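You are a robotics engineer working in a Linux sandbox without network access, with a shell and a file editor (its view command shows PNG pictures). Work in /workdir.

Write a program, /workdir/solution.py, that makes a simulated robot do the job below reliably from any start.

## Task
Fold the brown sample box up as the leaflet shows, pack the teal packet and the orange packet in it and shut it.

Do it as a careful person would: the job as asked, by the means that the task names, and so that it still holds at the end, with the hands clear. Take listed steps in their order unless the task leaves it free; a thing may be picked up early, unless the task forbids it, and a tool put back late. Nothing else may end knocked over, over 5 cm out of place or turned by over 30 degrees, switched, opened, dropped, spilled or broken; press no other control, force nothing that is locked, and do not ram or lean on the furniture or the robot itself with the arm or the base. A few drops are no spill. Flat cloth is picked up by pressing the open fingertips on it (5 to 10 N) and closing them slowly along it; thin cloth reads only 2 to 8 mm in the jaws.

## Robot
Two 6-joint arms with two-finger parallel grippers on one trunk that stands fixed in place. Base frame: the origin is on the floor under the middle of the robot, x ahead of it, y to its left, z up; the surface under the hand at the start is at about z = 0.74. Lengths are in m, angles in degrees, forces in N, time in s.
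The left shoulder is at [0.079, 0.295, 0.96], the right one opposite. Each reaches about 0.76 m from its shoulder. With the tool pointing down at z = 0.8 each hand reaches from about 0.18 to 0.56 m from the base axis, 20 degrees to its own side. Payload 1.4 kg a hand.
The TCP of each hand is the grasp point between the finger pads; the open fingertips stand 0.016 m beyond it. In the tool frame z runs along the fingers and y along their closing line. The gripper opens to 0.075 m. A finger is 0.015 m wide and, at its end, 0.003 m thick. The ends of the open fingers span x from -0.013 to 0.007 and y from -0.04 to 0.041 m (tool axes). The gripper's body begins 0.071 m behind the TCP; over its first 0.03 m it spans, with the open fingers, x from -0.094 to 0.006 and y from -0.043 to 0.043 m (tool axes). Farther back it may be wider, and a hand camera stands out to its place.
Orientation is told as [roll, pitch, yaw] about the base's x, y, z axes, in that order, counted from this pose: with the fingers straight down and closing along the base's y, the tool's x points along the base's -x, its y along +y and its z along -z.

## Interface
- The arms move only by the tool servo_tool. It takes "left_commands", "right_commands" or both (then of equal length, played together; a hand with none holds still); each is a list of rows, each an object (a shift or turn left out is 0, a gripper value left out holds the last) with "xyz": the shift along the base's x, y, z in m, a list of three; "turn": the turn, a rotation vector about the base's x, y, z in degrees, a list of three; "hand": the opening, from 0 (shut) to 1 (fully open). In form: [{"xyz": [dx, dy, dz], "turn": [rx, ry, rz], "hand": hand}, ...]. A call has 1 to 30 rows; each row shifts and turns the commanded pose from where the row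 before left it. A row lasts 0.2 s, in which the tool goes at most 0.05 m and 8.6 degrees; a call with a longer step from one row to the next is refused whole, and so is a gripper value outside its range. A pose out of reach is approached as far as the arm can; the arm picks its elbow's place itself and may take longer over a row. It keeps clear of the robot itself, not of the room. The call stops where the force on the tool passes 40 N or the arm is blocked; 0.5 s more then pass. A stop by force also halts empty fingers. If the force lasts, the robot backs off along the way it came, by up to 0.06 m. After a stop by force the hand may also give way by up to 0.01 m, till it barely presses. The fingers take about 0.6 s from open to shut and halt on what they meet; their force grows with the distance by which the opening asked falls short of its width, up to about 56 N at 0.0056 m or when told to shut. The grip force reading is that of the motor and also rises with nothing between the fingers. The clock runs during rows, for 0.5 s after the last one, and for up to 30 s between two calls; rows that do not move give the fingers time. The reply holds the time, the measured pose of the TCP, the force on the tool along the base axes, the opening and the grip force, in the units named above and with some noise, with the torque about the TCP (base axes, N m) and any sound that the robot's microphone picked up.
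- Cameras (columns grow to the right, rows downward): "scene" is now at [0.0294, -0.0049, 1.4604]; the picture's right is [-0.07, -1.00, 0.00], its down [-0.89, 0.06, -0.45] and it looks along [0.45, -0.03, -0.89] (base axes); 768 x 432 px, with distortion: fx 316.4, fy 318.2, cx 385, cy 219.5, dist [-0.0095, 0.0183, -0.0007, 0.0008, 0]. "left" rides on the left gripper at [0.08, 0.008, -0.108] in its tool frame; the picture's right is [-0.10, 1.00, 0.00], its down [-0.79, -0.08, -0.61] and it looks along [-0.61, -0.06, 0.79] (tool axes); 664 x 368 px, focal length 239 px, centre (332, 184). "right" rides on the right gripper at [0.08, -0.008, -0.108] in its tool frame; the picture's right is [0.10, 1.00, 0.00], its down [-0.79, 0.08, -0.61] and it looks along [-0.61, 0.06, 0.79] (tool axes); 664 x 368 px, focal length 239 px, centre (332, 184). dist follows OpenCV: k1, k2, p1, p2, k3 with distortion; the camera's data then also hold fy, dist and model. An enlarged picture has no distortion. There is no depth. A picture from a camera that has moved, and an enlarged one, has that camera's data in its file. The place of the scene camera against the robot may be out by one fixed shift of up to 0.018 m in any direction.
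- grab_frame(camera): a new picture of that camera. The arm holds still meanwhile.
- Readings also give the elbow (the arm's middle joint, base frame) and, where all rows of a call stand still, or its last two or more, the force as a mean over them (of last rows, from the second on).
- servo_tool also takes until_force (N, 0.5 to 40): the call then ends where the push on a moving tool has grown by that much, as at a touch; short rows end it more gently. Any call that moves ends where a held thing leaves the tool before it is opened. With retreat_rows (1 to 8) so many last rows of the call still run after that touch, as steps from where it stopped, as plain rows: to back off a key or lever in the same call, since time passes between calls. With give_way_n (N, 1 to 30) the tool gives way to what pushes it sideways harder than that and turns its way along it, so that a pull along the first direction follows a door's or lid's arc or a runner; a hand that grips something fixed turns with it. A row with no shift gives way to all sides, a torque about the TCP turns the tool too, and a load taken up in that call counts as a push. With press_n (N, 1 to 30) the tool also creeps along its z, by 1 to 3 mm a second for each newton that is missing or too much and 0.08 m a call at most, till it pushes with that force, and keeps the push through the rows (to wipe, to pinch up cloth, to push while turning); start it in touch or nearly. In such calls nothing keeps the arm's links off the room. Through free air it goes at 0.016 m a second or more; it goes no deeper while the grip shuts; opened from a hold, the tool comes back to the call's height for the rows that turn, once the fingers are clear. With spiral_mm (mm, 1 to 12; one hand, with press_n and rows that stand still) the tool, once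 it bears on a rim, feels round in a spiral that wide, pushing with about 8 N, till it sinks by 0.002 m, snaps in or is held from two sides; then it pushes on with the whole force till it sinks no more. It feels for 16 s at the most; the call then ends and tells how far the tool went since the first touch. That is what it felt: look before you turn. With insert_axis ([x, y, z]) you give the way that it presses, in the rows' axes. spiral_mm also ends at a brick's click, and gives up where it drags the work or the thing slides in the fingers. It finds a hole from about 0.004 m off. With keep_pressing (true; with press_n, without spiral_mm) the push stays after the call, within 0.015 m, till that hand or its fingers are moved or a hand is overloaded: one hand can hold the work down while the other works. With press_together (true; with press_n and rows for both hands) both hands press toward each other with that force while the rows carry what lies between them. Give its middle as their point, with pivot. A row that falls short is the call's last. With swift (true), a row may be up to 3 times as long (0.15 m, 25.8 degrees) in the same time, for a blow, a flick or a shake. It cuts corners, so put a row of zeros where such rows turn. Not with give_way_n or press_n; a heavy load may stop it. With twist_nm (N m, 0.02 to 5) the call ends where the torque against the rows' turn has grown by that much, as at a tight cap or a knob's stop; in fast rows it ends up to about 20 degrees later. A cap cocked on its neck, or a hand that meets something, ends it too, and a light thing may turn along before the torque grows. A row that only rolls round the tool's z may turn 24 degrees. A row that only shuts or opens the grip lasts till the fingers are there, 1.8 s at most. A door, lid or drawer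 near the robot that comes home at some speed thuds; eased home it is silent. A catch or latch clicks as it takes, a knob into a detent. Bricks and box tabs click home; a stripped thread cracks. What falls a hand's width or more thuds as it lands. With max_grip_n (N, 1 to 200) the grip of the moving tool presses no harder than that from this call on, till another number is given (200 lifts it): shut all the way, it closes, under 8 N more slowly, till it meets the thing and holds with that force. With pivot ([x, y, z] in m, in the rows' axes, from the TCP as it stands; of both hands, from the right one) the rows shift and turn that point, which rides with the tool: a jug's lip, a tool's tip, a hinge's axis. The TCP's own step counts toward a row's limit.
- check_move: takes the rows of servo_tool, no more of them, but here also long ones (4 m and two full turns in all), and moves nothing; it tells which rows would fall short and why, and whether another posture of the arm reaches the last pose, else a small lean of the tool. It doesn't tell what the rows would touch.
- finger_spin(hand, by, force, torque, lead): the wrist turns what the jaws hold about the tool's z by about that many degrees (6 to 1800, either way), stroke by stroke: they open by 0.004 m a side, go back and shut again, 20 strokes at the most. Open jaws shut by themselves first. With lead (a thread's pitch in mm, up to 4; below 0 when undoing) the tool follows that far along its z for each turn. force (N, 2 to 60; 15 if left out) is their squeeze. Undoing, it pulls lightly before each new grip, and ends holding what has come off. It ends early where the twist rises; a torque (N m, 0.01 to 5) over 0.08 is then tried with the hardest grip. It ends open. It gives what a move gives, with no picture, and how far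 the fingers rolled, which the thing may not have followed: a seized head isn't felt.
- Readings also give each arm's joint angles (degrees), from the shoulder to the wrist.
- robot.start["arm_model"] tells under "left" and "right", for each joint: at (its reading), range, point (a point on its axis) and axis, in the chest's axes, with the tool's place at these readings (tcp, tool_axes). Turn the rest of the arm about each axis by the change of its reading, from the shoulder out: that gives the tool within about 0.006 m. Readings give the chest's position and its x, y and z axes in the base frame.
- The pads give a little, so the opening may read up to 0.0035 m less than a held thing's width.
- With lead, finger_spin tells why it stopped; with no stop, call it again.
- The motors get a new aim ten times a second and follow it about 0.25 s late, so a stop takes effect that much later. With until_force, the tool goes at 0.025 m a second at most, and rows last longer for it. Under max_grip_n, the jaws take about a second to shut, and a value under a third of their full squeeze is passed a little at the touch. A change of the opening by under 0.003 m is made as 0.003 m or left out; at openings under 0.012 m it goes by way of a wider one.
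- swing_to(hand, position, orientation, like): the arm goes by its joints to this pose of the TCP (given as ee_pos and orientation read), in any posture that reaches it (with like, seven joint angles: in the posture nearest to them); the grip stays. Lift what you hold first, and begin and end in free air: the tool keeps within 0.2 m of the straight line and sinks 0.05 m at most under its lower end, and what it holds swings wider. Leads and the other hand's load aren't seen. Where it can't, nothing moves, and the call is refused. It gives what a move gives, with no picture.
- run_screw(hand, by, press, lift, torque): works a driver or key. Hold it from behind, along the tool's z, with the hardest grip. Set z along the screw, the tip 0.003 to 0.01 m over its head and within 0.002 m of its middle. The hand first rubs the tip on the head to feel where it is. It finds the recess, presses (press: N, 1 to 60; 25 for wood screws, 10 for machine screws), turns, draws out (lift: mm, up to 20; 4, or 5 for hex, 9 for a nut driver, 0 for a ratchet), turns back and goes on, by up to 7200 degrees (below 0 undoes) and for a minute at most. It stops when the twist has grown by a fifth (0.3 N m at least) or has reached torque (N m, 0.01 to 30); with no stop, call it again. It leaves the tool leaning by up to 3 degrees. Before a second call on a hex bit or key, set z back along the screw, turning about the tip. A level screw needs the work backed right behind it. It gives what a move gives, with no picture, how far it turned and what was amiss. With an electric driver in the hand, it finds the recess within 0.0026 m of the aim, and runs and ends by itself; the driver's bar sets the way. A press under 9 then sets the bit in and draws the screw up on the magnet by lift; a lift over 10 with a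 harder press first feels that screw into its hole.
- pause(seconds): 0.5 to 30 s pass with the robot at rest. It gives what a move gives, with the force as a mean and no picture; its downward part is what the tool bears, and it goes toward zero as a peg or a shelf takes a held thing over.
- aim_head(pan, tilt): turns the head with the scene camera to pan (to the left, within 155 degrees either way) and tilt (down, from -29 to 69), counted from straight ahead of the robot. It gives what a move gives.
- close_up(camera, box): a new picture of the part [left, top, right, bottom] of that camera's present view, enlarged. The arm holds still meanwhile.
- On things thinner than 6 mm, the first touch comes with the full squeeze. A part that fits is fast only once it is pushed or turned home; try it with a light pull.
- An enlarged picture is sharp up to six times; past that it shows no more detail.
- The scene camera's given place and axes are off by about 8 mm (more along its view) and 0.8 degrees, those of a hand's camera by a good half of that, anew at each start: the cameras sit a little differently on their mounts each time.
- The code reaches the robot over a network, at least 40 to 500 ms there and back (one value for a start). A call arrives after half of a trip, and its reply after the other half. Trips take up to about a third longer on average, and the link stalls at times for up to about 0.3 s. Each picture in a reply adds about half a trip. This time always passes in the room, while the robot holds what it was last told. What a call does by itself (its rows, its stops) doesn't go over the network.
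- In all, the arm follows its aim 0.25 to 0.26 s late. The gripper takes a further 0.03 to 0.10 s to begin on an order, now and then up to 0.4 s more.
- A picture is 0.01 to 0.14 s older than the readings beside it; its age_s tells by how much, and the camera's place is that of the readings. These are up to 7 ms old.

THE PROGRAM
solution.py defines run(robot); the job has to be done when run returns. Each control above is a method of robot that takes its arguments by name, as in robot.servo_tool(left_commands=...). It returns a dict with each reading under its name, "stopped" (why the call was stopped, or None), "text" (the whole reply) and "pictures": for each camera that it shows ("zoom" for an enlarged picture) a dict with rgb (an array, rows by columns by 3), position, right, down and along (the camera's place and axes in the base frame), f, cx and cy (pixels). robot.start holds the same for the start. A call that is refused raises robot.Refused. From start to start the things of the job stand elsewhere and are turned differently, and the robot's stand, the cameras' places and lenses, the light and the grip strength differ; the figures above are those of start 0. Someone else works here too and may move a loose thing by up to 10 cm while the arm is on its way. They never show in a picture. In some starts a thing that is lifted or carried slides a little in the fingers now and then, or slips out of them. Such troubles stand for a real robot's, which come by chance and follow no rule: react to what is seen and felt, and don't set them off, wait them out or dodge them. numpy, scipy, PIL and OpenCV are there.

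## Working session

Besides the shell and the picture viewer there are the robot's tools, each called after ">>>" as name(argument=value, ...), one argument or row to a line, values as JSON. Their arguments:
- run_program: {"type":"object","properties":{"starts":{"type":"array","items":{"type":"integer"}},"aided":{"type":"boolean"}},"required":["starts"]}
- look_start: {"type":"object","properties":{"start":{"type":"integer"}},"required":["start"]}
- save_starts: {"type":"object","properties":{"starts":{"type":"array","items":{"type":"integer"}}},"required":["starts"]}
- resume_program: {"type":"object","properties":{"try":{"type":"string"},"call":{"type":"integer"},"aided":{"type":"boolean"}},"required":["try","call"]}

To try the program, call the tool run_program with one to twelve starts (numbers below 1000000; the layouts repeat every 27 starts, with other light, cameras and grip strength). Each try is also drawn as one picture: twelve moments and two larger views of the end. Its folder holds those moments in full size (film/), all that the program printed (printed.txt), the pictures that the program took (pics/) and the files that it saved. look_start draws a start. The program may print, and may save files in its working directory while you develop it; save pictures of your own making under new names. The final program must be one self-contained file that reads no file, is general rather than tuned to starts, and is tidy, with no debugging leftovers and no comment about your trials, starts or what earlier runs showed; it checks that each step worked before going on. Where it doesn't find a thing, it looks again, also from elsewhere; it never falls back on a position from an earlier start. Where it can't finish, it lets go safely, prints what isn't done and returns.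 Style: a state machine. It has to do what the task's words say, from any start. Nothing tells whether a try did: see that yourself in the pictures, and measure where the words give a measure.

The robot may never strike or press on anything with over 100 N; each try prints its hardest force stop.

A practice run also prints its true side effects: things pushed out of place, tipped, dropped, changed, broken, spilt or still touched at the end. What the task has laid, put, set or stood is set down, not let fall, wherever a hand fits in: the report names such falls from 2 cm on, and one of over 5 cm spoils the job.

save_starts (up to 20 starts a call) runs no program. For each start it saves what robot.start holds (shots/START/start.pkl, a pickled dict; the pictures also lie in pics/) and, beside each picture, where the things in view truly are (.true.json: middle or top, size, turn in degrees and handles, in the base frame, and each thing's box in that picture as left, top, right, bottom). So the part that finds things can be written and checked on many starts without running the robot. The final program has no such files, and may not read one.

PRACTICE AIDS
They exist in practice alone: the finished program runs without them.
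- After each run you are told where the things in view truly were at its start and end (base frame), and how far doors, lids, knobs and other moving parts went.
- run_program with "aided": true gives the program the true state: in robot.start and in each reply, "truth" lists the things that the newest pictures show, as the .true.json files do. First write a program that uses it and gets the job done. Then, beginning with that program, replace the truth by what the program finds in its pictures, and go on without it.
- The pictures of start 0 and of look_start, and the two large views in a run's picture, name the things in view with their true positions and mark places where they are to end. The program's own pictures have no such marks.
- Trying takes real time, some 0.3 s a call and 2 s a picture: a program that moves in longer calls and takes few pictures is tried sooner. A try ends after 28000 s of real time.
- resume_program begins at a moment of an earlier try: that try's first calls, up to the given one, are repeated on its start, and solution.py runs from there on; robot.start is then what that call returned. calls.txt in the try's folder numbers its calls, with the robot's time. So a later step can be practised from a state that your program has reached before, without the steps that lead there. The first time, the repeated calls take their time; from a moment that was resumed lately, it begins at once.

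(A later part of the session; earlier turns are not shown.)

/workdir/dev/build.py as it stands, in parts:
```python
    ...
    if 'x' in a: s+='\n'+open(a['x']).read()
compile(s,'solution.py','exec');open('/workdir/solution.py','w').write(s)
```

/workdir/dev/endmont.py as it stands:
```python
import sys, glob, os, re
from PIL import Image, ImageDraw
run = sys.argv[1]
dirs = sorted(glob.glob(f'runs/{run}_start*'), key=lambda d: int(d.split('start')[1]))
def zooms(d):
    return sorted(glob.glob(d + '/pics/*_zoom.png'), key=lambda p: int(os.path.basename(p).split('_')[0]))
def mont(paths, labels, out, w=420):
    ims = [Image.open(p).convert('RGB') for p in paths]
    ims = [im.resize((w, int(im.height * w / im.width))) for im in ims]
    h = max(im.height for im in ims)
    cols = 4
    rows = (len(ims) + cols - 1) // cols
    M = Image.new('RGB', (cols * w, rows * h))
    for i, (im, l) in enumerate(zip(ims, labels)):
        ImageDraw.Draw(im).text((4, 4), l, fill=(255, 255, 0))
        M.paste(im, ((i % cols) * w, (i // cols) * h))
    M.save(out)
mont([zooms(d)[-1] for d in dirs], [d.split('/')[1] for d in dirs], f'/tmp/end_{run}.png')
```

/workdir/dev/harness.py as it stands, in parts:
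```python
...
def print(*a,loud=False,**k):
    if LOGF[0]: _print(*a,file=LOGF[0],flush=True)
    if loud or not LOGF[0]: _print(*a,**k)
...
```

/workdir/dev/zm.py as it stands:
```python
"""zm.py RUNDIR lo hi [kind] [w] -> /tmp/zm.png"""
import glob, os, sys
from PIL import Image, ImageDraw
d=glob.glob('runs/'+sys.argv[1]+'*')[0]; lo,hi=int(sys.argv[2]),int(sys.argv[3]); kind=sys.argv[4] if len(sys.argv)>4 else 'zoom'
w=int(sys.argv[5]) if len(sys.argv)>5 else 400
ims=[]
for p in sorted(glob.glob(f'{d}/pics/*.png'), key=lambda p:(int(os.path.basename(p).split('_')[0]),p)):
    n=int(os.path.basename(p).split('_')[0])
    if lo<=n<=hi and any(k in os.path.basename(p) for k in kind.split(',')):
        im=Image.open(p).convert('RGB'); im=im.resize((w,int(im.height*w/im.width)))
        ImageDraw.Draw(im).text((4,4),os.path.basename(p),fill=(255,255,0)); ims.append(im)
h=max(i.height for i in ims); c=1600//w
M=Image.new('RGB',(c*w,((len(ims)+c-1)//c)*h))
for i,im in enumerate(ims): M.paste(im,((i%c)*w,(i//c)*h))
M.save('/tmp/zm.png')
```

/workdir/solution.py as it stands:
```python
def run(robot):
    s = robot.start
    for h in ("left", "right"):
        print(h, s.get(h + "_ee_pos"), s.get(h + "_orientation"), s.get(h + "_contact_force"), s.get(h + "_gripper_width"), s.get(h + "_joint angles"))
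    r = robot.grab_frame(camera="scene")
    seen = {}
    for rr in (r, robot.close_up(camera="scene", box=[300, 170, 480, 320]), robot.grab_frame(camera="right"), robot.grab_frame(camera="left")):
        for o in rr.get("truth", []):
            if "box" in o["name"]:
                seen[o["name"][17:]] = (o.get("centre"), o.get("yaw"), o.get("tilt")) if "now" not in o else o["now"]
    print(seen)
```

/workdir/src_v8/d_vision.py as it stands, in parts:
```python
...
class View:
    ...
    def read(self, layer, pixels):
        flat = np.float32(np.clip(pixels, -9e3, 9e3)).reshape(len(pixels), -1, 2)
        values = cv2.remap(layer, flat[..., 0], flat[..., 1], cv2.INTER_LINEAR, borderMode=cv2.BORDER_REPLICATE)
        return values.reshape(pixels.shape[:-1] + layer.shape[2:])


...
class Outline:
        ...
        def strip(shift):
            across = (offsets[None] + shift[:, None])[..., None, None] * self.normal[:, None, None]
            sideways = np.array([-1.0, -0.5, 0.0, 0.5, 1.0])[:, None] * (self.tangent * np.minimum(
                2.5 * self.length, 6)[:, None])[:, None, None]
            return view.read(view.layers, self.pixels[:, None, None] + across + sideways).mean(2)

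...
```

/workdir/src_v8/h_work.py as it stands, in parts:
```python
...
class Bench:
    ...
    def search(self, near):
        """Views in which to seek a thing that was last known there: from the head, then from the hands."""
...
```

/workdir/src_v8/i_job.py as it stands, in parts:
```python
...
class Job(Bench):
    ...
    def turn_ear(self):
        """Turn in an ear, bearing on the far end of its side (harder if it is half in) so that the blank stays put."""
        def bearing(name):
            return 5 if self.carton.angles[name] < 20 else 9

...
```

View /tmp/zm.png

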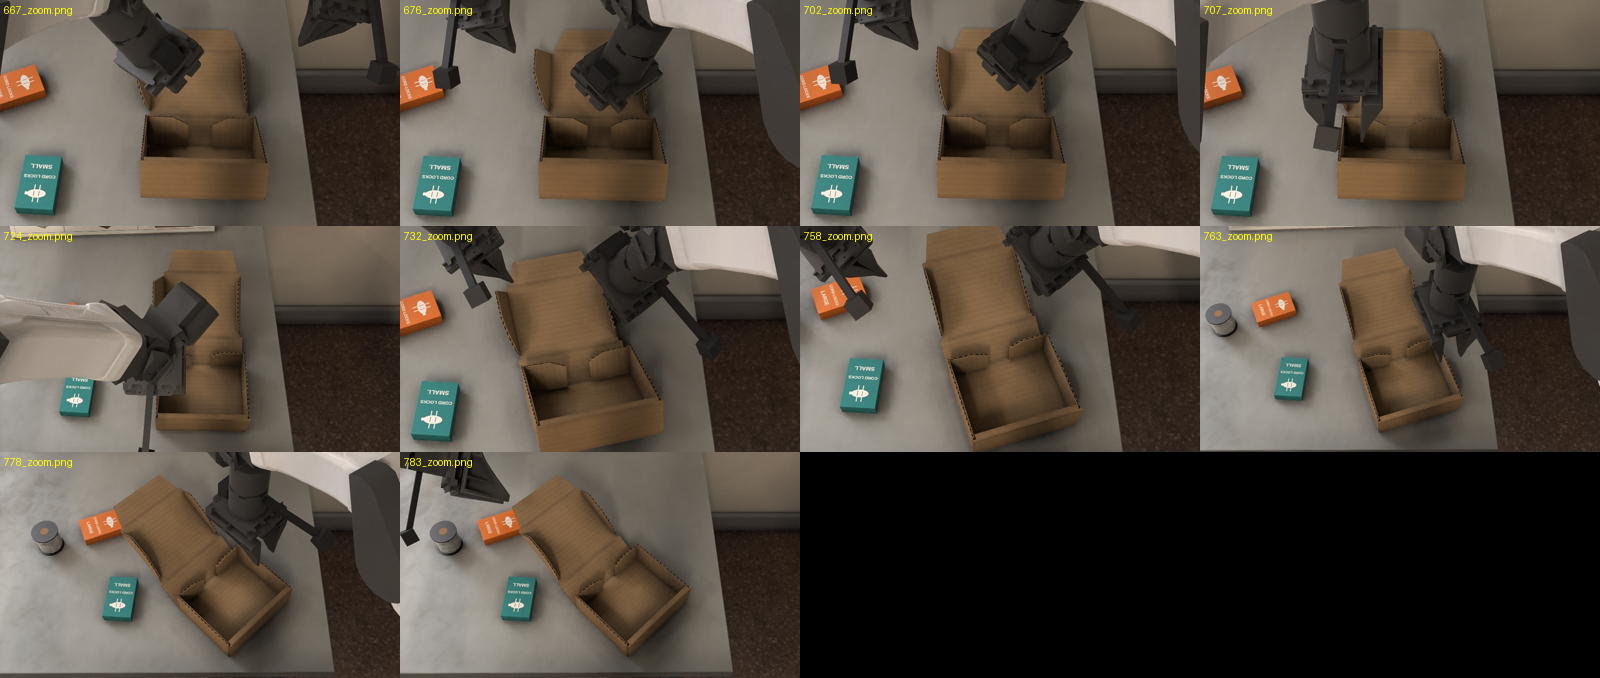

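```bash
cd /workdir && awk '$1>=600 && $1<=725' runs/099_start129/calls.txt | awk '{printf "%s:%s:%s ", $1,$2,substr($4,1,5)}'; echo; sed -n 60,100p src/e_find.py; cat src/b_arm.py
```

```text
600:1171.3:servo 601:1172.2:servo 602:1173.3:servo 603:1174.3:servo 604:1175.2:servo 605:1176.0:servo 606:1176.9:servo 607:1177.8:servo 608:1178.6:servo 609:1179.5:servo 610:1180.4:servo 611:1181.2:servo 612:1189.9:pause 613:1194.2:servo 614:1195.4:servo 615:1197.1:servo 616:1197.2:close 617:1197.5:grab_ 618:1197.8:grab_ 619:1210.7:servo 620:1215.8:servo 621:1218.5:servo 622:1221.4:servo 623:1226.4:servo 624:1226.5:close 625:1226.8:grab_ 626:1227.0:grab_ 627:1229.1:servo 628:1229.9:servo 629:1230.8:servo 630:1231.7:servo 631:1232.5:servo 632:1233.8:servo 633:1235.0:servo 634:1235.9:servo 635:1237.0:servo 636:1238.0:servo 637:1239.2:servo 638:1240.3:servo 639:1241.3:servo 640:1242.2:servo 641:1243.5:servo 642:1244.6:servo 643:1245.7:servo 644:1246.5:servo 645:1247.8:servo 646:1256.5:pause 647:1260.1:servo 648:1261.4:servo 649:1263.1:servo 650:1263.2:close 651:1263.5:grab_ 652:1263.7:grab_ 653:1275.5:servo 654:1277.4:servo 655:1277.5:close 656:1277.8:grab_ 657:1278.0:grab_ 658:1280.5:servo 659:1281.4:servo 660:1282.3:servo 661:1283.2:servo 662:1284.7:servo 663:1285.5:servo 664:1286.4:servo 665:1287.3:servo 666:1288.1:servo 667:1289.4:servo 668:1292.7:servo 669:1294.3:servo 670:1295.6:servo 671:1295.8:close 672:1296.0:grab_ 673:1296.3:grab_ 674:1304.5:servo 675:1309.3:servo 676:1311.9:servo 677:1314.8:servo 678:1319.7:servo 679:1319.9:close 680:1320.1:grab_ 681:1320.4:grab_ 682:1324.9:servo 683:1325.8:servo 684:1326.6:servo 685:1327.5:servo 686:1328.3:servo 687:1329.6:servo 688:1331.0:servo 689:1331.8:servo 690:1332.7:servo 691:1333.7:servo 692:1334.7:servo 693:1335.9:servo 694:1336.9:servo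 695:1337.8:servo 696:1338.7:servo 697:1339.7:servo 698:1340.6:servo 699:1341.5:servo 700:1358.1:pause 701:1362.4:servo 702:1363.6:servo 703:1365.3:servo 704:1365.5:close 705:1365.7:grab_ 706:1366.0:grab_ 707:1373.3:servo 708:1376.7:servo 709:1376.9:close 710:1377.1:grab_ 711:1377.4:grab_ 712:1379.7:servo 713:1380.6:servo 714:1381.5:servo 715:1383.0:servo 716:1383.9:servo 717:1384.7:servo 718:1385.6:servo 719:1386.5:servo 720:1387.7:servo 721:1390.0:servo 722:1391.2:servo 723:1392.7:servo 724:1392.8:close 725:1393.1:grab_ 
    creases = [name for name in HINGES if doubt.get(name, 0) > 4]

    def fit_from(guess):
        fit = Fit(Fit(guess, views[:1], doubt, (14, 9, 6, 4)).carton, views, doubt, (10, 7, 4, 3))
        guess = Carton(fit.carton.pose, expected.angles)
        for name in creases:
            guess = scanned(guess, views, name, doubt)
        return Fit(guess, views, {**doubt, **dict.fromkeys(creases, 4)}, (7, 5, 3, 2, 1.5, 1.5))

    def better(fit, guess):
        return max(fit, fit_from(guess), key=lambda fit: fit.evidence)

    best = fit_from(expected)
    brown = brown_places(best.carton, views[0], range(-60, 61, 4), 0.14)[0]
    if np.dot(brown.pose.apart(best.carton.pose), [100, 0.1]) > 1:
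        best = better(best, brown)
    if np.dot(expected.pose.apart(best.carton.pose), [100, 0.1]) > 3:
        best = better(best, Carton(best.carton.pose, expected.angles))
    return best


def table_corner(view, carton):
    """The x of the table's front edge and the y of its right edge, from where its light top ends."""
    light = from_above(view, view.tint[..., 0])[0]
    middle = carton.at(0, 0)

    def edge(strip, places, low, high):
        rise = np.percentile(strip[4:] - strip[:-4], 60, axis=1)
        rise = np.where((places[2:-2] > low) & (places[2:-2] < high), np.maximum(rise, 0), 0)
        near = np.abs(np.arange(len(rise)) - rise.argmax()) < 5
        return np.average(places[2:-2][near], weights=rise[near] ** 2 + 1e-9)

    right = edge(light[(MAP_X > 0.32) & (MAP_X < 0.5)].T, MAP_Y, middle[1] - 0.45, middle[1])
    front = edge(light[:, (MAP_Y > right) & (MAP_Y < 0.3)], MAP_X, 0.1, middle[0])
    return front, right


def other_things(view, corner, known):
    """Points on all that stands on the table besides the known bodies, taken as half as tall as it looks long."""
    tint, shown = from_above(view, view.tint)
    light = np.uint8(np.clip(tint[..., 0] * 45, 0, 255))


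# ---------------------------------------------------------------- the arms

UPPER_ARM, FOREARM, WRIST, ELBOW_SET = 0.264, 0.25225, 0.074, 103.755
WRIST_IN_TOOL = np.array([-0.044, 0.0, -0.16625])
LOWEST = np.array([-120, -88, 14, -88, -88, -118.0])
HIGHEST = np.array([120, 118, 175, 88, 88, 118.0])
INSIDE = np.array([0.5, 0.5, 11, 0.5, 0.5, 0.5])
DRAWING_IN = np.array([0, -0.49, 1, -0.51, 0, 0])
FRICTION_LAG = np.array([0.25, 0.85, 0.55, 0.5, 0.5, 0.35])
GREATEST_LAG = 2.8
STIFFNESS = np.array([75, 75, 80, 14, 12, 10.0])
LINK_RADII = np.array([42, 46, 60, 72, 56, 46, 42, 42, 50, 44, 36, 40, 40]) * MM
BALL = np.array([unit(v) for v in itertools.product((-1, 0, 1), repeat=3) if any(v)])
TIP = 16 * MM
WIDE = 75 * MM


class Solid:
    """A convex piece of the hand, from rectangles (z, x from, x to, y from, y to) in mm along the tool."""

    def __init__(self, *sections):
        self.corners = np.array([[x, y, z] for z, x0, x1, y0, y1 in sections
                                 for x in (x0, x1) for y in (y0, y1)]) * MM
        self.planes = np.unique(ConvexHull(self.corners).equations.round(6), axis=0)
        self.skin = np.unique(np.vstack([steps(a, b, 12 * MM) for a, b in itertools.combinations(self.corners, 2)
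                                         if (np.abs(np.array([a, b]) @ self.planes[:, :3].T + self.planes[:, 3])
                                             < 1e-5).all(0).sum() > 1]).round(4), axis=0)

    def gap(self, points):
        return (self.planes[:, :3] @ points.T + self.planes[:, 3:]).max(0).min(initial=1.0)


FINGER = [Solid((16, -5, 7, 0, 3), (-19, -38, 7, 0, 15.7)), Solid((-19, -38, 7, 0, 15.7), (-71, -94, 7, 0, 35))]
BODY = [Solid((-71, -94, 6, -43, 43), (-101, -94, 6, -43, 43)),
        Solid((-101, -94, -12, -31, 31), (-118, -94, -12, -31, 31)),
        Solid((-118, -75, -13, -31, 31), (-200, -75, -13, -31, 31)),
        Solid((-90, 62, 100, -24, 24), (-130, 62, 100, -24, 24)),
        Solid((-105, -13, 70, -16, 16), (-130, -13, 70, -16, 16))]
FINGER_SKIN, BODY_SKIN = (np.vstack([solid.skin for solid in solids]) for solids in (FINGER, BODY))


def hand_skin(pose, opening):
    finger = FINGER_SKIN + [0, opening / 2, 0]
    return pose(np.vstack([finger, finger * [1, -1, 1], BODY_SKIN]))


def hand_gaps(pose, opening, points, filled):
    """How far the points keep from the fingers (if filled, with the space between them) and from the hand's body."""
    local = (points - pose.p) @ pose.R
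    local = local[(np.abs(local - [0, 0, -0.09]) < [0.14, 0.11, 0.15]).all(1)]
    outward = np.abs(local[:, 1]) - opening / 2
    beside = np.column_stack([local[:, 0], np.maximum(outward, MM) if filled else outward, local[:, 2]])
    return min(solid.gap(beside) for solid in FINGER), min(solid.gap(local) for solid in BODY)


def tips_at(point, R):
    """The tool pose that has the middle of the fingertips at the point."""
    return Pose(point, R).back(TIP)


def spare(joints):
    """Degrees left to the nearest joint limit, or millimetres to a stretch at which forces read far too high."""
    if joints is None:
        return -99.0
    return min((joints - LOWEST).min(), (HIGHEST - joints).min(), 64.5 * math.radians(joints[2] - LOWEST[2]) ** 2 - 5)


def bounded(joints):
    """These joints brought inside their limits, with the arm drawn in if it is stretched."""
    return np.clip(joints + max(0.0, (LOWEST + INSIDE - joints)[2]) * DRAWING_IN, LOWEST + INSIDE, HIGHEST - INSIDE)


def rows_between(start, end):
    shift, spin = end.p - start.p, np.degrees(twist_of(end.R @ start.R.T))
    count = 1 + int(max(np.linalg.norm(shift) / 0.048, np.linalg.norm(spin) / 8.4))
    return [{"xyz": (shift / count).tolist(), "turn": (spin / count).tolist()} for _ in range(count)]


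class Arm:
    """One arm: its kinematics, the errors found in its readings, and what it was last told.

    Joints (degrees) are azimuth, shoulder, elbow, wrist pitch, wrist side and roll, as they read.
    Poses are true ones unless they are called read.
    """

    def __init__(self, name, reply):
        self.name = name
        self.side = 1 if name == "left" else -1
        self.foot = np.array([0.06, 0.3 * self.side, 0.96])
        self.errors, self.drift = np.zeros(6), np.zeros(6)
        self.mount = Pose()
        self.edges = np.array([-FRICTION_LAG, FRICTION_LAG])
        self.take(reply)
        self.opening = min(self.width, WIDE)
        self.holds = False
        self.mishaps = []
        self.forget_aim()

    def take(self, reply):
        turned = Rotation.from_euler("xyz", reply[self.name + "_orientation"], degrees=True).as_matrix()
        self.read = Pose(reply[self.name + "_ee_pos"], turned @ np.diag([-1.0, 1.0, -1.0]))
        self.joints = self.solve(self.read, stretch=True)
        self.pose = self.pose_of(self.joints)
        self.width = reply[self.name + "_gripper_width"]

    def forget_aim(self):
        self.aim, self.wanted, self.way = self.read, self.joints, np.zeros(6)

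    @property
    def goal(self):
        return self.pose_of(self.wanted)

    def chain(self, joints):
        """Elbow, end of the forearm, wrist centre and tool pose."""
        azimuth, shoulder, elbow, pitch, side, roll = np.radians(joints)
        ahead = np.array([math.cos(azimuth), math.sin(azimuth), 0.0])
        left = np.array([-ahead[1], ahead[0], 0.0])

        def rising(angle):
            return ahead * math.cos(angle) + UP * math.sin(angle)

        slope = math.pi / 2 - shoulder - elbow - pitch
        first = self.foot + 0.02 * ahead + UPPER_ARM * rising(math.pi / 2 - shoulder)
        second = first + FOREARM * rising(math.radians(ELBOW_SET) - shoulder - elbow)
        centre = second + WRIST * rising(slope)
        z = rising(slope) * math.cos(side) + left * math.sin(side)
        x, y = rising(slope - math.pi / 2), left * math.cos(side) - rising(slope) * math.sin(side)
        R = np.array([x * math.cos(roll) + y * math.sin(roll), y * math.cos(roll) - x * math.sin(roll), z]).T
        return first, second, centre, Pose(centre - R @ WRIST_IN_TOOL, R)

    def solve(self, pose, stretch=False):
        """The joints for a read pose, or None where it is too far."""
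        w = pose(WRIST_IN_TOOL) - self.foot
        azimuth = math.atan2(w[1], w[0])
        ahead = np.array([math.cos(azimuth), math.sin(azimuth), 0.0])
        x, y, z = pose.R.T
        side = math.asin(min(1.0, max(-1.0, z[1] * ahead[0] - z[0] * ahead[1])))
        slope = math.atan2(z[2], z @ ahead)
        slope -= 2 * math.pi * (slope > math.pi / 2)
        out, high = w @ ahead - 0.02 - WRIST * math.cos(slope), w[2] - WRIST * math.sin(slope)
        span = math.hypot(out, high)
        cosine = (UPPER_ARM ** 2 + span ** 2 - FOREARM ** 2) / (2 * UPPER_ARM * span)
        if cosine > 1 and not stretch:
            return None
        upper = math.atan2(high, out) + math.acos(min(1.0, cosine))
        fore = math.atan2(high - UPPER_ARM * math.sin(upper), out - UPPER_ARM * math.cos(upper))
        plain = ahead * math.sin(slope) - UP * math.cos(slope)
        set_off = math.radians(ELBOW_SET - 90)
        return np.degrees([azimuth, math.pi / 2 - upper, set_off + upper - fore, fore - set_off - slope, side,
                           math.atan2(-y @ plain, x @ plain)])

    def pose_of(self, joints):
        return self.chain(joints + self.errors + self.drift)[3]

    def joints_for(self, pose, stretch=False):
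        joints = self.solve(pose, stretch)
        return None if joints is None else joints - self.errors - self.drift

    def trust(self, joints):
        """A rating that is low near the postures in which this arm has just had trouble."""
        return min((0.3 + np.abs(joints - posture).max() / 30 for posture in self.mishaps), default=2.0)

    def drifted(self, drift):
        """Note by how much the joints are off, in this posture, beyond their usual errors."""
        self.drift = drift
        self.pose = self.pose_of(self.joints)

    def play_of(self, point):
        """The shift of a point that rides on the tool, and the tool's turn, for a degree of each joint."""
        motions = [self.pose_of(self.joints + joint) @ self.pose.inverse() for joint in np.eye(6)]
        return np.transpose([[*(motion(point) - point), *twist_of(motion.R)] for motion in motions])

    def yielding(self, joints):
        """The degrees that each joint gives, and the way that the fingertips give, under a newton from below."""
        heights = np.array([self.pose_of(q)([0, 0, TIP])[2] for q in joints + np.eye(7, 6, -1)])
        levers = np.degrees(heights[1:] - heights[0])
        return np.degrees(levers / STIFFNESS), levers @ (levers / STIFFNESS)

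    def depth_for(self, force):
        """How far under fingertips that stick to what they touch the arm has to aim, to push with that force."""
        levers = np.degrees(self.play_of(self.pose([0, 0, TIP]))[:3])
        return force / np.linalg.norm(np.linalg.solve(levers / STIFFNESS @ levers.T, UP))

    def path_through(self, poses, tolerance=0.015):
        """The joints along straight lines through the poses, or as near to them as the arm gets."""
        poses = [self.goal, *poses]
        poses = [pose for a, b in zip(poses, poses[1:]) for pose in a.line_to(b)]
        path = [bounded(self.joints_for(pose, stretch=True)) for pose in poses]
        if any(self.pose_of(joints).apart(pose)[0] > tolerance for joints, pose in zip(path, poses)):
            raise Trouble(f"the {self.name} arm cannot reach that far")
        return path

    def links(self, joints):
        """Points along the middle of the arm, from above the elbow to the motor that stands out from the wrist."""
        elbow, end, centre, _ = self.chain(joints + self.errors + self.drift)
        square = turn(toward(joints[0] + 90), -90)
        knee = elbow + (end - elbow) * 0.14 + square @ (end - elbow) * 0.17
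        motor = centre + square @ (centre - end)
        return np.vstack([np.linspace(self.foot, elbow, 6)[3:], np.linspace(knee, end, 6),
                          np.linspace(end, centre, 3)[1:], np.linspace(centre, motor, 3)[1:]])

    def bodies(self, joints, opening):
        """The hand and forearm, each convex piece as a set of points."""
        fingers = [(solid.skin + [0, opening / 2, 0]) * [1, s, 1] for solid in FINGER for s in (1, -1)]
        pose, balls = self.pose_of(joints), self.links(joints)[:, None] + LINK_RADII[:, None, None] * BALL
        hand = [pose(piece) for piece in fingers + [solid.skin for solid in BODY]]
        return hand + list(np.hstack([balls[1:], balls[:-1]]))

    def rows_to(self, joints):
        """The rows (mostly one) that bring the arm to these joints, led ahead by what friction holds back."""
        self.way = np.clip(self.way + (joints - self.wanted) / 0.15, -1, 1)
        self.wanted = joints
        lead = self.edges.mean(0) + self.way * (self.edges[1] - self.edges[0]) / 2
        before, self.aim = self.aim, self.chain(np.clip(joints + lead, LOWEST, HIGHEST))[3]
        return rows_between(before, self.aim)

    def aim_before(self, rest):
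        """Where the arm aims while these of its rows are still to be run."""
        aim = self.aim
        for row in rest[::-1]:
            aim = Pose(aim.p - row["xyz"], twist(-np.radians(row["turn"])) @ aim.R)
        return aim

    def rows_back(self, rest):
        """After a stop: the rows to where the rest of the rows begin, and that rest."""
        return rows_between(self.read, self.aim_before(rest)) + rest

    def fall_short(self, rest, distance, angle):
        """Note that the row before this rest has fallen short by so much, and so will the rest."""
        aim = self.aim_before(rest)
        spin = capped(twist_of(self.read.R @ aim.R.T), math.radians(angle))
        self.aim = Pose(self.aim.p + capped(self.read.p - aim.p, distance), twist(spin) @ self.aim.R)

    def learn_lag(self, free):
        """Note how far each joint stopped short, and turn those that went too far.

        In an arm that moves freely, a lag beyond what friction makes tells that the robot aims elsewhere.
        """
        lag = self.solve(self.aim, stretch=True) - self.joints
        if free and np.abs(lag).max() > GREATEST_LAG:
            lag = lag * GREATEST_LAG / np.abs(lag).max() / 2
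            self.aim = self.chain(self.joints + lag)[3]
        for edge, sign in zip(self.edges, (-1, 1)):
            sliding = self.way * sign > 0.9
            edge[sliding] = np.clip(lag, sign * FRICTION_LAG - 1.2, sign * FRICTION_LAG + 1.2)[sliding]
        short = self.wanted - self.joints
        self.way = np.where(np.abs(short) > 0.07, np.sign(short), 0.8 * self.way)
```

>>> resume_program(
  try="099_start129",
  call=700,
  aided=true,
)

```text
start 129: the program ran to its end; ended at 1359 s after 4 calls; force stops 0; side effects: sample box right dust is still touched; sample box left dust is still touched; picture: runs/105_start129/film.png
truly, at the start (base frame, m): brown sample box middle [0.409, -0.045, 0.741], turned -108.0 degrees; teal packet middle [0.386, 0.17, 0.749], turned 86.0 degrees; brown sample box inside top [0.411, -0.045, 0.743], turned -108.0 degrees; orange packet middle [0.535, 0.22, 0.749], turned -158.0 degrees; blue shorts middle [0.544, 0.58, 0.773], its own corners (two of the hem, then the upper outer ends) [[0.499, 0.591, 0.741], [0.507, 0.462, 0.741], [0.612, 0.462, 0.746], [0.637, 0.611, 0.742]], the middle of its top edge [0.564, 0.505, 0.741], 18% lying open; spool of white cord middle [0.5, 0.31, 0.763], turned 180.0 degrees; brown sample box right back ear middle [0.461, -0.162, 0.741], turned to 0.0 degrees (shut 90.0, open 0.0); brown sample box right side middle [0.38, -0.136, 0.741], turned to -0.0 degrees (shut 90.0, open 0.0); brown sample box right lid wing middle [0.544, -0.177, 0.741], turned to 0.0 degrees (shut 90.0, open 0.0); brown sample box right front ear middle [0.297, -0.109, 0.741], turned to -0.0 degrees (shut 90.0, open 0.0)
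truly, at the end (base frame, m): brown sample box middle [0.374, -0.023, 0.782], turned -76.0 degrees; teal packet middle [0.386, 0.17, 0.749], turned 86.0 degrees; orange packet middle [0.535, 0.22, 0.749], turned -158.0 degrees; brown sample box left lid wing middle [0.515, 0.075, 0.767], turned to 100.8 degrees (shut 90.0, open 0.0); brown sample box right lid wing middle [0.543, -0.044, 0.787], turned to 115.3 degrees (shut 90.0, open 0.0); brown sample box lid middle [0.529, 0.01, 0.761], turned to 1.8 degrees (shut 90.0, open 0.0); brown sample box right back ear middle [0.445, -0.052, 0.783], turned to 89.7 degrees (shut 90.0, open 0.0); brown sample box lid flap middle [0.602, 0.029, 0.767], turned to 0.5 degrees (shut 90.0, open 0.0); brown sample box back wall middle [0.451, -0.009, 0.755], turned to 30.9 degrees (shut 90.0, open 0.0); brown sample box left back ear middle [0.424, 0.033, 0.769], turned to 92.4 degrees (shut 90.0, open 0.0); brown sample box right side middle [0.4, -0.085, 0.816], turned to 91.2 degrees (shut 90.0, open 0.0); brown sample box left side middle [0.367, 0.052, 0.791], turned to 90.2 degrees (shut 90.0, open 0.0); brown sample box inner wall middle [0.336, -0.024, 0.829], turned to 98.1 degrees (shut 90.0, open 0.0); brown sample box wall top middle [0.343, -0.018, 0.851], turned to 80.9 degrees (shut 90.0, open 0.0); brown sample box front wall middle [0.33, -0.025, 0.832], turned to 89.5 degrees (shut 90.0, open 0.0); spool of white cord middle [0.5, 0.31, 0.763], turned 180.0 degrees
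truly, parts that move: brown sample box right back ear turns from 90 (shut) to 0 (open) degrees: 0 at the start, -13.3 to 152.1 on the way, 89.7 at the end; brown sample box right side turns from 90 (shut) to 0 (open) degrees: -0 at the start, -0 to 142.7 on the way, 91.2 at the end; brown sample box right lid wing turns from 90 (shut) to 0 (open) degrees: 0 at the start, 0 to 172 on the way, 115.3 at the end; brown sample box right front ear turns from 90 (shut) to 0 (open) degrees: -0 at the start, -13 to 150.1 on the way, 89.6 at the end; brown sample box front wall turns from 90 (shut) to 0 (open) degrees: -0 at the start, -0 to 90.7 on the way, 89.5 at the end; brown sample box wall top turns from 90 (shut) to 0 (open) degrees: -0 at the start, -0 to 98.5 on the way, 80.9 at the end; brown sample box left front ear turns from 90 (shut) to 0 (open) degrees: -0 at the start, -33.7 to 157 on the way, 89.6 at the end; brown sample box left side turns from 90 (shut) to 0 (open) degrees: -0 at the start, -0 to 149.8 on the way, 90.2 at the end
left [0.5332, 0.0803, 0.7651] [-21.4, -9.2, 44.1] [-6.0, 15.2, 1.1] 0.0 [20.1, 51.9, 0.0, 82.7, 22.1, 88.6, 62.8]
right [0.5257, -0.0711, 0.7546] [3.6, -26.8, 40.2] [-6.1, -2.8, 13.5] 0.0 [24.0, 54.7, 0.0, 78.2, 22.1, 79.3, -14.7]
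{'': ([0.374, -0.023, 0.782], -76.0, 29), 'inside': (None, -76.0, None), 'left lid wing': 100.8, 'right lid wing': 115.3, 'lid': 1.8, 'right back ear': 89.7, 'lid flap': 0.5, 'back wall': 30.9, 'left back ear': 92.4, 'right side': 91.2, 'left side': 90.2, 'right front ear': 89.6, 'inner wall': 98.1, 'wall top': 80.9, 'front wall': 89.5}
```

```bash
cd /workdir && grep -h -A6 "square_wing" runs/09[4-7]_start*/log.txt | grep -E "held|look.*w[+-]=" | sed -E 's/.*held ([0-9]+).*(w\+=[0-9]+).*(w-=[0-9]+).*/held \1 \2 \3/' | head -5; for f in runs/09[5-7]_start*/log.txt; do echo -n "$(dirname $f | cut -d/ -f2): "; awk '/^=== /{on=($5=="square_wing")} on && /held/{match($0,/w\+=[0-9]+ w-=[0-9]+/); printf "H(%s) ", substr($0,RSTART,RLENGTH)} on && /look/{if(match($0,/w[+-]=[0-9]+\/[0-9]+( w-=[0-9]+\/[0-9]+)?/)) printf "%s; ", substr($0,RSTART,RLENGTH)}' $f; echo; done
```

```text
held 8 w+=172 w-=52
 [605] look m=0.56/463 moved 3,1 err 15.0 -3.9 -0.5 w+=105/103 l[-2,-1,-1] r[0,3,1]
held 16 w+=103 w-=172
 [705] look m=0.57/421 moved 0,0 err 7.1 -7.1 -1.4 w-=104/104 l[-1,-3,,0] r[-1,,2,-1]
held 16 w+=103 w-=172
095_start100: H(w+=172 w-=52) w+=103/103; H(w+=103 w-=168) w-=101/101; 
095_start104: w-=55/28; 
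095_start107: 
095_start51: 
095_start59: H(w+=172 w-=55) w+=103/103; H(w+=103 w-=172) w-=104/103; 
095_start67: H(w+=172 w-=55) w+=104/103; H(w+=103 w-=172) w-=104/103; 
095_start73: H(w+=172 w-=52) w+=104/103; H(w+=103 w-=168) w-=102/100; 
095_start77: H(w+=172 w-=55) w+=102/103; H(w+=103 w-=172) w-=103/103; 
095_start82: w+=54/58 w-=56/52; H(w+=172 w-=52) w+=21/103 w-=56/51; w+=21/103 w-=56/51; H(w+=103 w-=72) w+=21/102 w-=74/58; H(w+=101 w-=172) w-=102/104; 
095_start83: 
095_start84: H(w+=164 w-=54) w+=102/96; w+=102/96; H(w+=96 w-=54) w-=45/45; 
095_start85: 
096_start104: 
096_start51: 
096_start73: 
096_start77: 
096_start84: 
096_start85: 
097_start108: H(w+=172 w-=52) w+=103/103; H(w+=103 w-=171) w-=102/103; 
097_start109: H(w+=172 w-=55) w+=103/103; H(w+=103 w-=172) w-=103/103; 
097_start110: H(w+=172 w-=53) w+=103/103; H(w+=103 w-=166) w-=100/99; 
097_start111: H(w+=172 w-=58) w+=103/103; H(w+=103 w-=172) w-=103/103; 
097_start112: H(w+=172 w-=54) w+=103/103; H(w+=103 w-=172) w-=103/103; 
097_start113: H(w+=172 w-=53) w+=104/103; H(w+=103 w-=172) w-=104/103; 
097_start114: H(w+=172 w-=57) w+=104/103; H(w+=103 w-=172) w-=104/103; 
097_start115: H(w+=171 w-=55) w+=103/102; H(w+=102 w-=172) w-=103/103; 
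097_start127: H(w+=172 w-=55) w+=103/103; H(w+=103 w-=172) w-=103/103; 
097_start131: H(w+=172 w-=55) w+=103/103; H(w+=103 w-=172) w-=103/103; 
097_start132: H(w+=172 w-=58) w+=103/103; H(w+=103 w-=172) w-=106/103; 
097_start134: H(w+=172 w-=56) w+=105/103; H(w+=103 w-=172) w-=104/104; 
```

```bash
cd /workdir && python3 dev/endmont.py 099; python3 dev/packmont.py 099; n=$(ls runs/099_start135/pics | grep zoom.png | sort -n | tail -36 | head -1 | cut -d_ -f1); echo $n; python3 dev/zm.py 099_start135 $n 2000 zoom 320
```

```text
807
```

View /tmp/end_099.png

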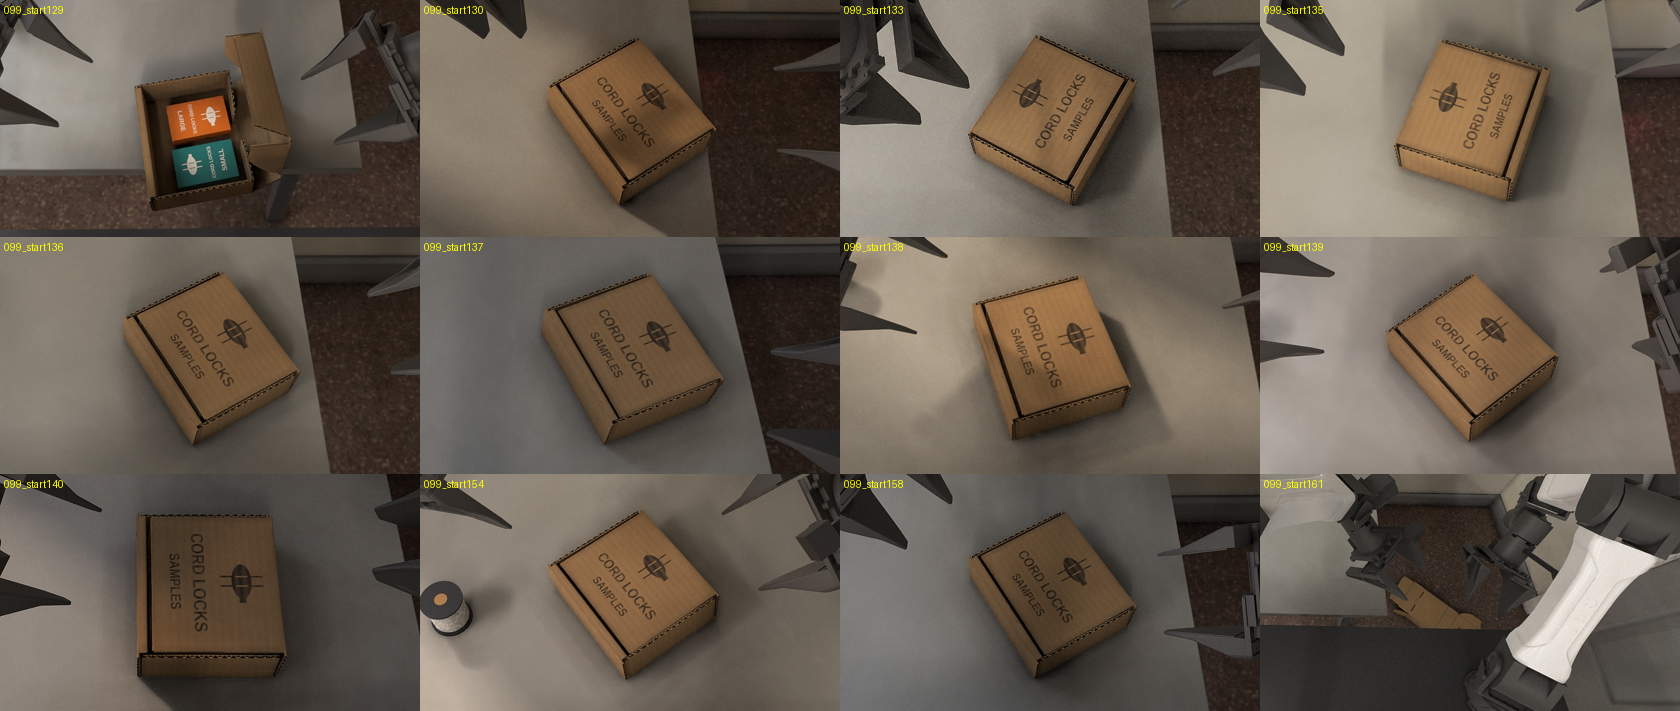

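View /tmp/zm.png

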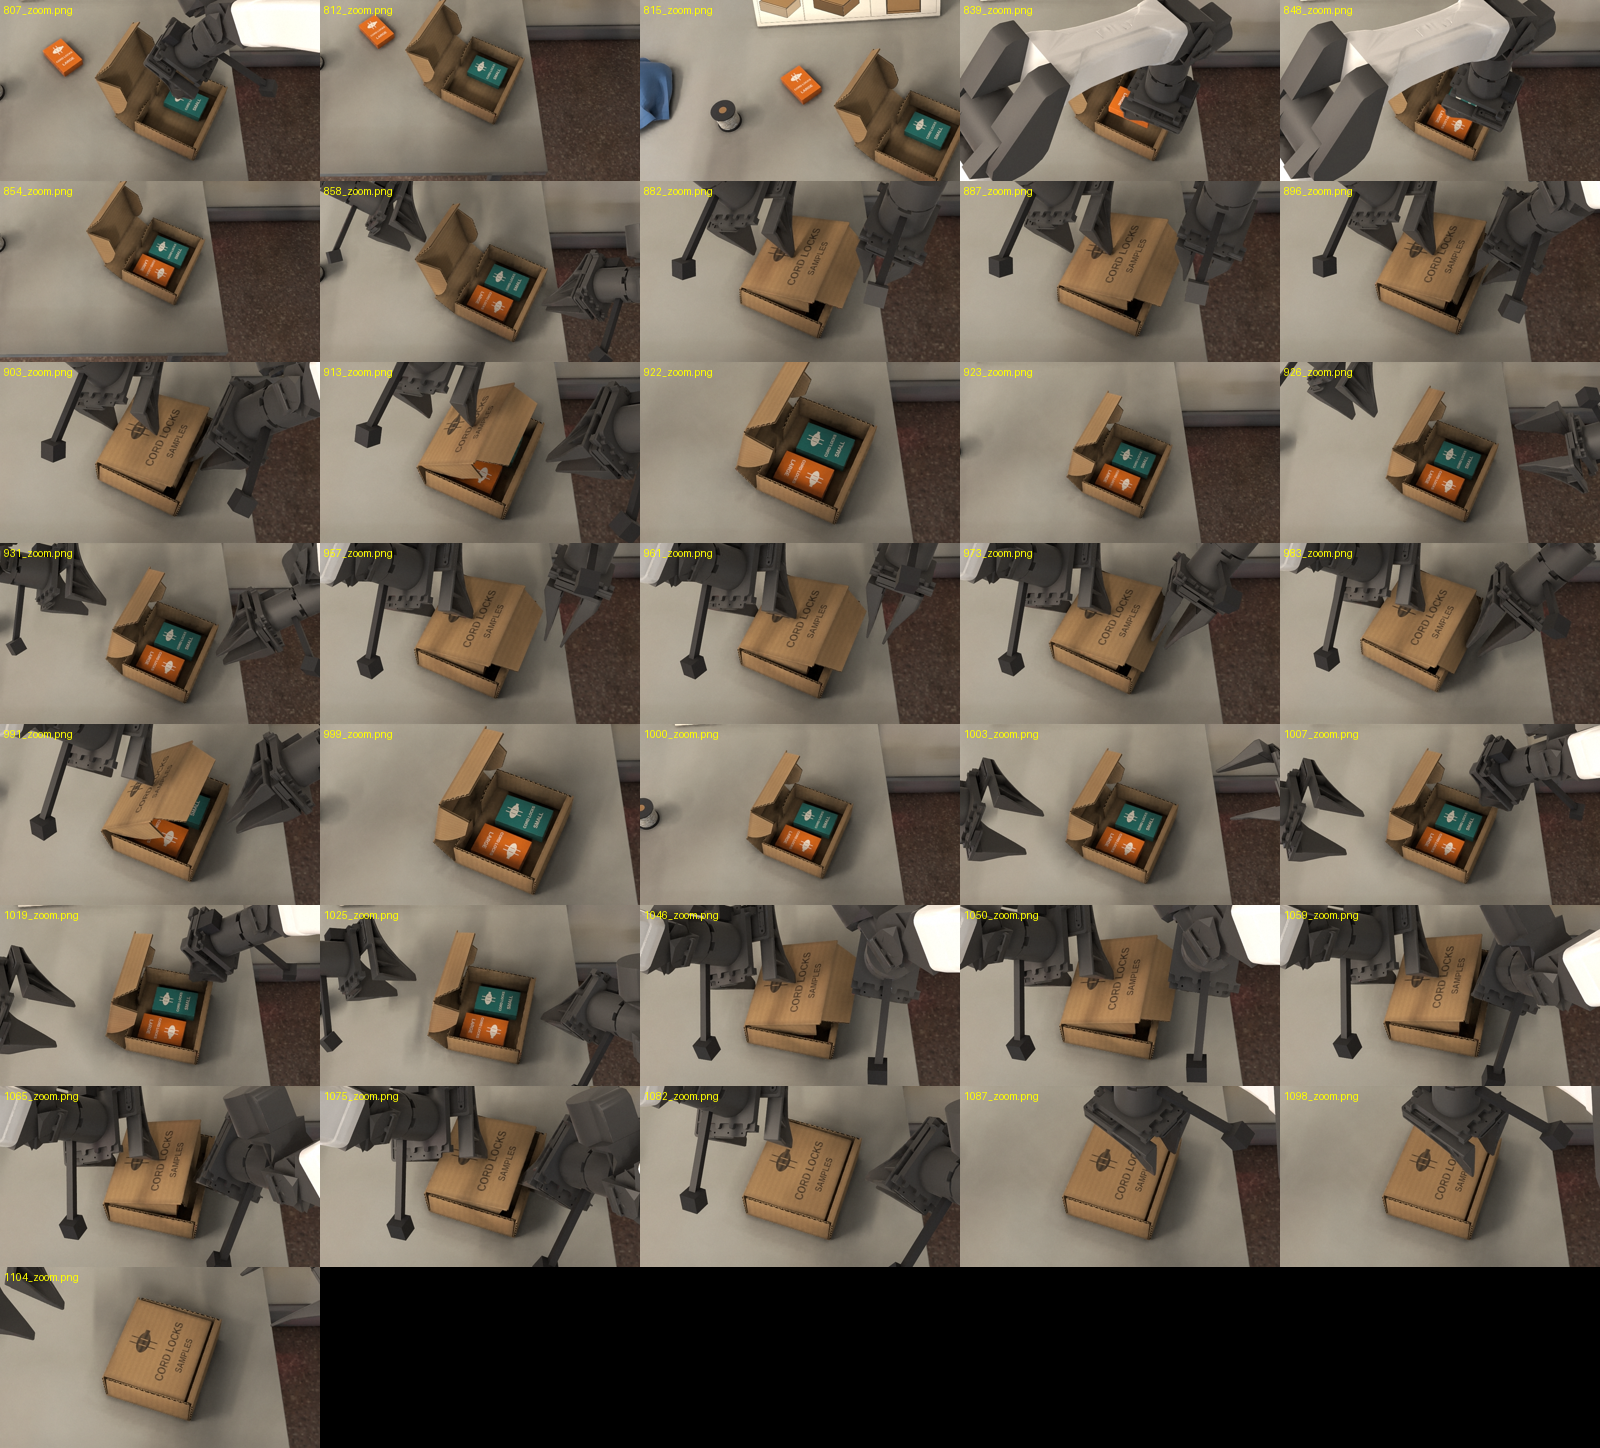

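```bash
cd /workdir && python3 - <<'EOF'
import glob,re
vals=[]
for f in sorted(glob.glob('runs/09[0-7]_start*/log.txt')):
    on=False;held=None
    for l in open(f):
        if l.startswith('==='):
            on=l.split()[4]=='turn_ear'; 
            m=re.search(r'yaw (\S+)',l)
        if on and 'pinch' in l: p=l.strip().split('pinch')[1]; ypre=None
        if on and 'held' in l:
            m=re.search(r'yaw (\S+)( tilt (\d+))?',l); held=(m and (m[1],m[3]))
        if on and ' look ' in l and held:
            m=re.search(r'moved (\d+),(\d+)',l); e=re.search(r'err \S+ \S+ \S+(.*?)( [lr]\[|$)',l)
            vals.append((int(m[2]),int(m[1]),f.split('/')[1],p,held[1],e and e[1])); held=None
vals.sort(reverse=True)
print(len(vals)); 
for v in vals[:14]: print(v)
import numpy as np; print(np.percentile([v[0] for v in vals],[50,90,97]))
EOF
```

```text
150
(98, 172, '097_start112', ' right front ear- (48, -3, -75, -1)', '4', ' fe-=96/20 be-=0/-20')
(88, 128, '097_start134', ' right front ear- (48, -3, -60, -1)', '1', ' fe-=18/20 be-=-0/-17')
(55, 90, '094_start77', ' right back ear+ (48, -3, -90, 1)', '2', ' be+=16/42')
(42, 69, '097_start110', ' right back ear+ (48, -3, -90, 1)', '2', ' fe+=0/-18 be+=46/45 be-=-0/-5')
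(39, 67, '097_start127', ' right front ear+ (48, 3, 90, -1)', '2', ' fe+=51/50')
(21, 43, '097_start111', ' right front ear+ (48, 3, 90, -1)', '1', ' fe+=47/48')
(18, 34, '097_start112', ' left back ear- (48, 3, 105, -1)', '3', ' be-=79/79')
(16, 30, '094_start74', ' right front ear- (48, -3, -60, -1)', '1', ' fe-=55/55 be-=-0/-8')
(11, 14, '094_start77', ' right back ear+ (48, -3, -90, 1)', '3', ' be+=97/97')
(10, 23, '097_start114', ' right front ear+ (48, 3, 90, -1)', '2', ' fe+=84/84')
(10, 18, '097_start111', ' right back ear+ (48, -3, -90, 1)', '2', ' fe+=0/-16 be+=86/87')
(9, 23, '094_start77', ' right front ear+ (45, 3, 90, -1)', '2', ' fe+=82/83 be+=16/42')
(9, 17, '097_start109', ' right front ear- (48, -3, -60, -1)', '3', ' fe+=0/-15 fe-=87/87')
(9, 16, '097_start108', ' left back ear- (48, 3, 105, -1)', '4', ' fe-=-0/-20 be-=85/85')
[ 2.    7.1  30.54]
```

```bash
cd /workdir && python3 - <<'EOF'
import glob,re,collections
vals=[]
for f in sorted(glob.glob('runs/0[89][0-9]_start*/log.txt')):
    src=open(f.replace('log.txt','solution.py')).read()
    if 'def bearing' not in src: continue
    on=False;held=None
    for l in open(f):
        if l.startswith('==='):
            on=l.split()[4]=='turn_ear'; head=l
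        if on and 'pinch' in l: p=l.strip().split('pinch')[1]
        if on and 'held' in l:
            m=re.search(r'yaw (\S+)( tilt (\d+))?',l); held=(m and (m[1],m[3])); hl=l
        if on and ' look ' in l and held and 'ear' in p:
            m=re.search(r'moved (\d+),(\d+)',l)
            w=p.split(); sh=w[1][0]+'e'+w[2][-1]
            a0=re.search(re.escape(sh)+r'=(-?\d+)',head); a0=int(a0[1]) if a0 else 0
            a1=re.search(re.escape(sh)+r'=(-?\d+)',hl); a1=int(a1[1]) if a1 else 0
            vals.append((int(m[2]),f.split('/')[1],p,int(held[1] or 0),a0,a1)); held=None
print(len(vals))
by=collections.defaultdict(list)
for v in vals: by[(v[4]>=20,v[3])].append(v[0])
for k in sorted(by): print(k,len(by[k]),sorted(by[k])[::-1][:14])
by=collections.defaultdict(list)
for v in vals: by[v[2]].append((v[0],v[3]))
for k in sorted(by): print(k,len(by[k]),sorted(by[k])[::-1][:7])
for v in vals:
    if v[4]>=20: print(v)
EOF
```

```text
100
(False, 1) 4 [88, 21, 2, 2]
(False, 2) 34 [42, 39, 10, 10, 8, 7, 7, 5, 5, 5, 4, 4, 3, 3]
(False, 3) 28 [18, 9, 6, 6, 5, 5, 4, 4, 4, 3, 3, 3, 3, 2]
(False, 4) 13 [98, 9, 5, 4, 4, 2, 2, 2, 1, 1, 1, 1, 0]
(False, 5) 11 [6, 5, 5, 4, 4, 4, 3, 2, 2, 2, 0]
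(False, 6) 2 [6, 3]
(True, 0) 1 [1]
(True, 1) 1 [2]
(True, 2) 2 [4, 1]
(True, 4) 1 [1]
(True, 5) 2 [2, 0]
(True, 7) 1 [2]
 left back ear- (48, 3, 105, -1) 11 [(18, 3), (9, 4), (5, 5), (5, 5), (5, 3), (4, 5), (4, 5)]
 left back ear- (48, 3, 90, -1) 1 [(5, 2)]
 left front ear- (45, -3, -90, 1) 1 [(1, 2)]
 left front ear- (48, -3, -105, 1) 2 [(2, 5), (1, 4)]
 right back ear+ (45, -3, -75, 1) 1 [(1, 0)]
 right back ear+ (45, -3, -90, 1) 1 [(3, 3)]
 right back ear+ (48, -3, -105, 1) 2 [(4, 5), (2, 4)]
 right back ear+ (48, -3, -90, 1) 20 [(42, 2), (10, 2), (8, 2), (7, 2), (7, 2), (5, 4), (4, 4)]
 right back ear- (45, 3, 60, 1) 3 [(1, 3), (1, 3), (0, 4)]
 right back ear- (48, 3, 60, 1) 8 [(6, 3), (6, 3), (4, 3), (2, 3), (2, 2), (1, 4), (1, 3)]
 right back ear- (48, 3, 75, 1) 1 [(0, 5)]
 right front ear+ (48, 3, 105, -1) 1 [(5, 3)]
 right front ear+ (48, 3, 90, -1) 24 [(39, 2), (21, 1), (10, 2), (6, 6), (6, 5), (5, 2), (4, 3)]
 right front ear- (45, -3, -60, -1) 4 [(3, 3), (2, 3), (1, 4), (1, 3)]
 right front ear- (48, -3, -60, -1) 12 [(88, 1), (9, 3), (5, 2), (4, 2), (3, 2), (2, 4), (2, 3)]
 right front ear- (48, -3, -75, -1) 8 [(98, 4), (4, 4), (4, 3), (2, 3), (2, 3), (1, 3), (1, 2)]
(2, '095_start100', ' right front ear- (48, -3, -60, -1)', 1, 76, 158)
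(4, '095_start82', ' right front ear- (48, -3, -60, -1)', 2, 76, 159)
(1, '097_start110', ' right back ear+ (45, -3, -75, 1)', 0, 45, 155)
(2, '097_start111', ' right front ear+ (48, 3, 90, -1)', 7, 48, 147)
(0, '097_start112', ' left back ear- (48, 3, 105, -1)', 5, 79, 150)
(1, '097_start112', ' left front ear- (48, -3, -105, 1)', 4, 20, 148)
(1, '097_start127', ' right front ear+ (48, 3, 90, -1)', 2, 50, 148)
(2, '097_start134', ' left front ear- (48, -3, -105, 1)', 5, 20, 149)
```

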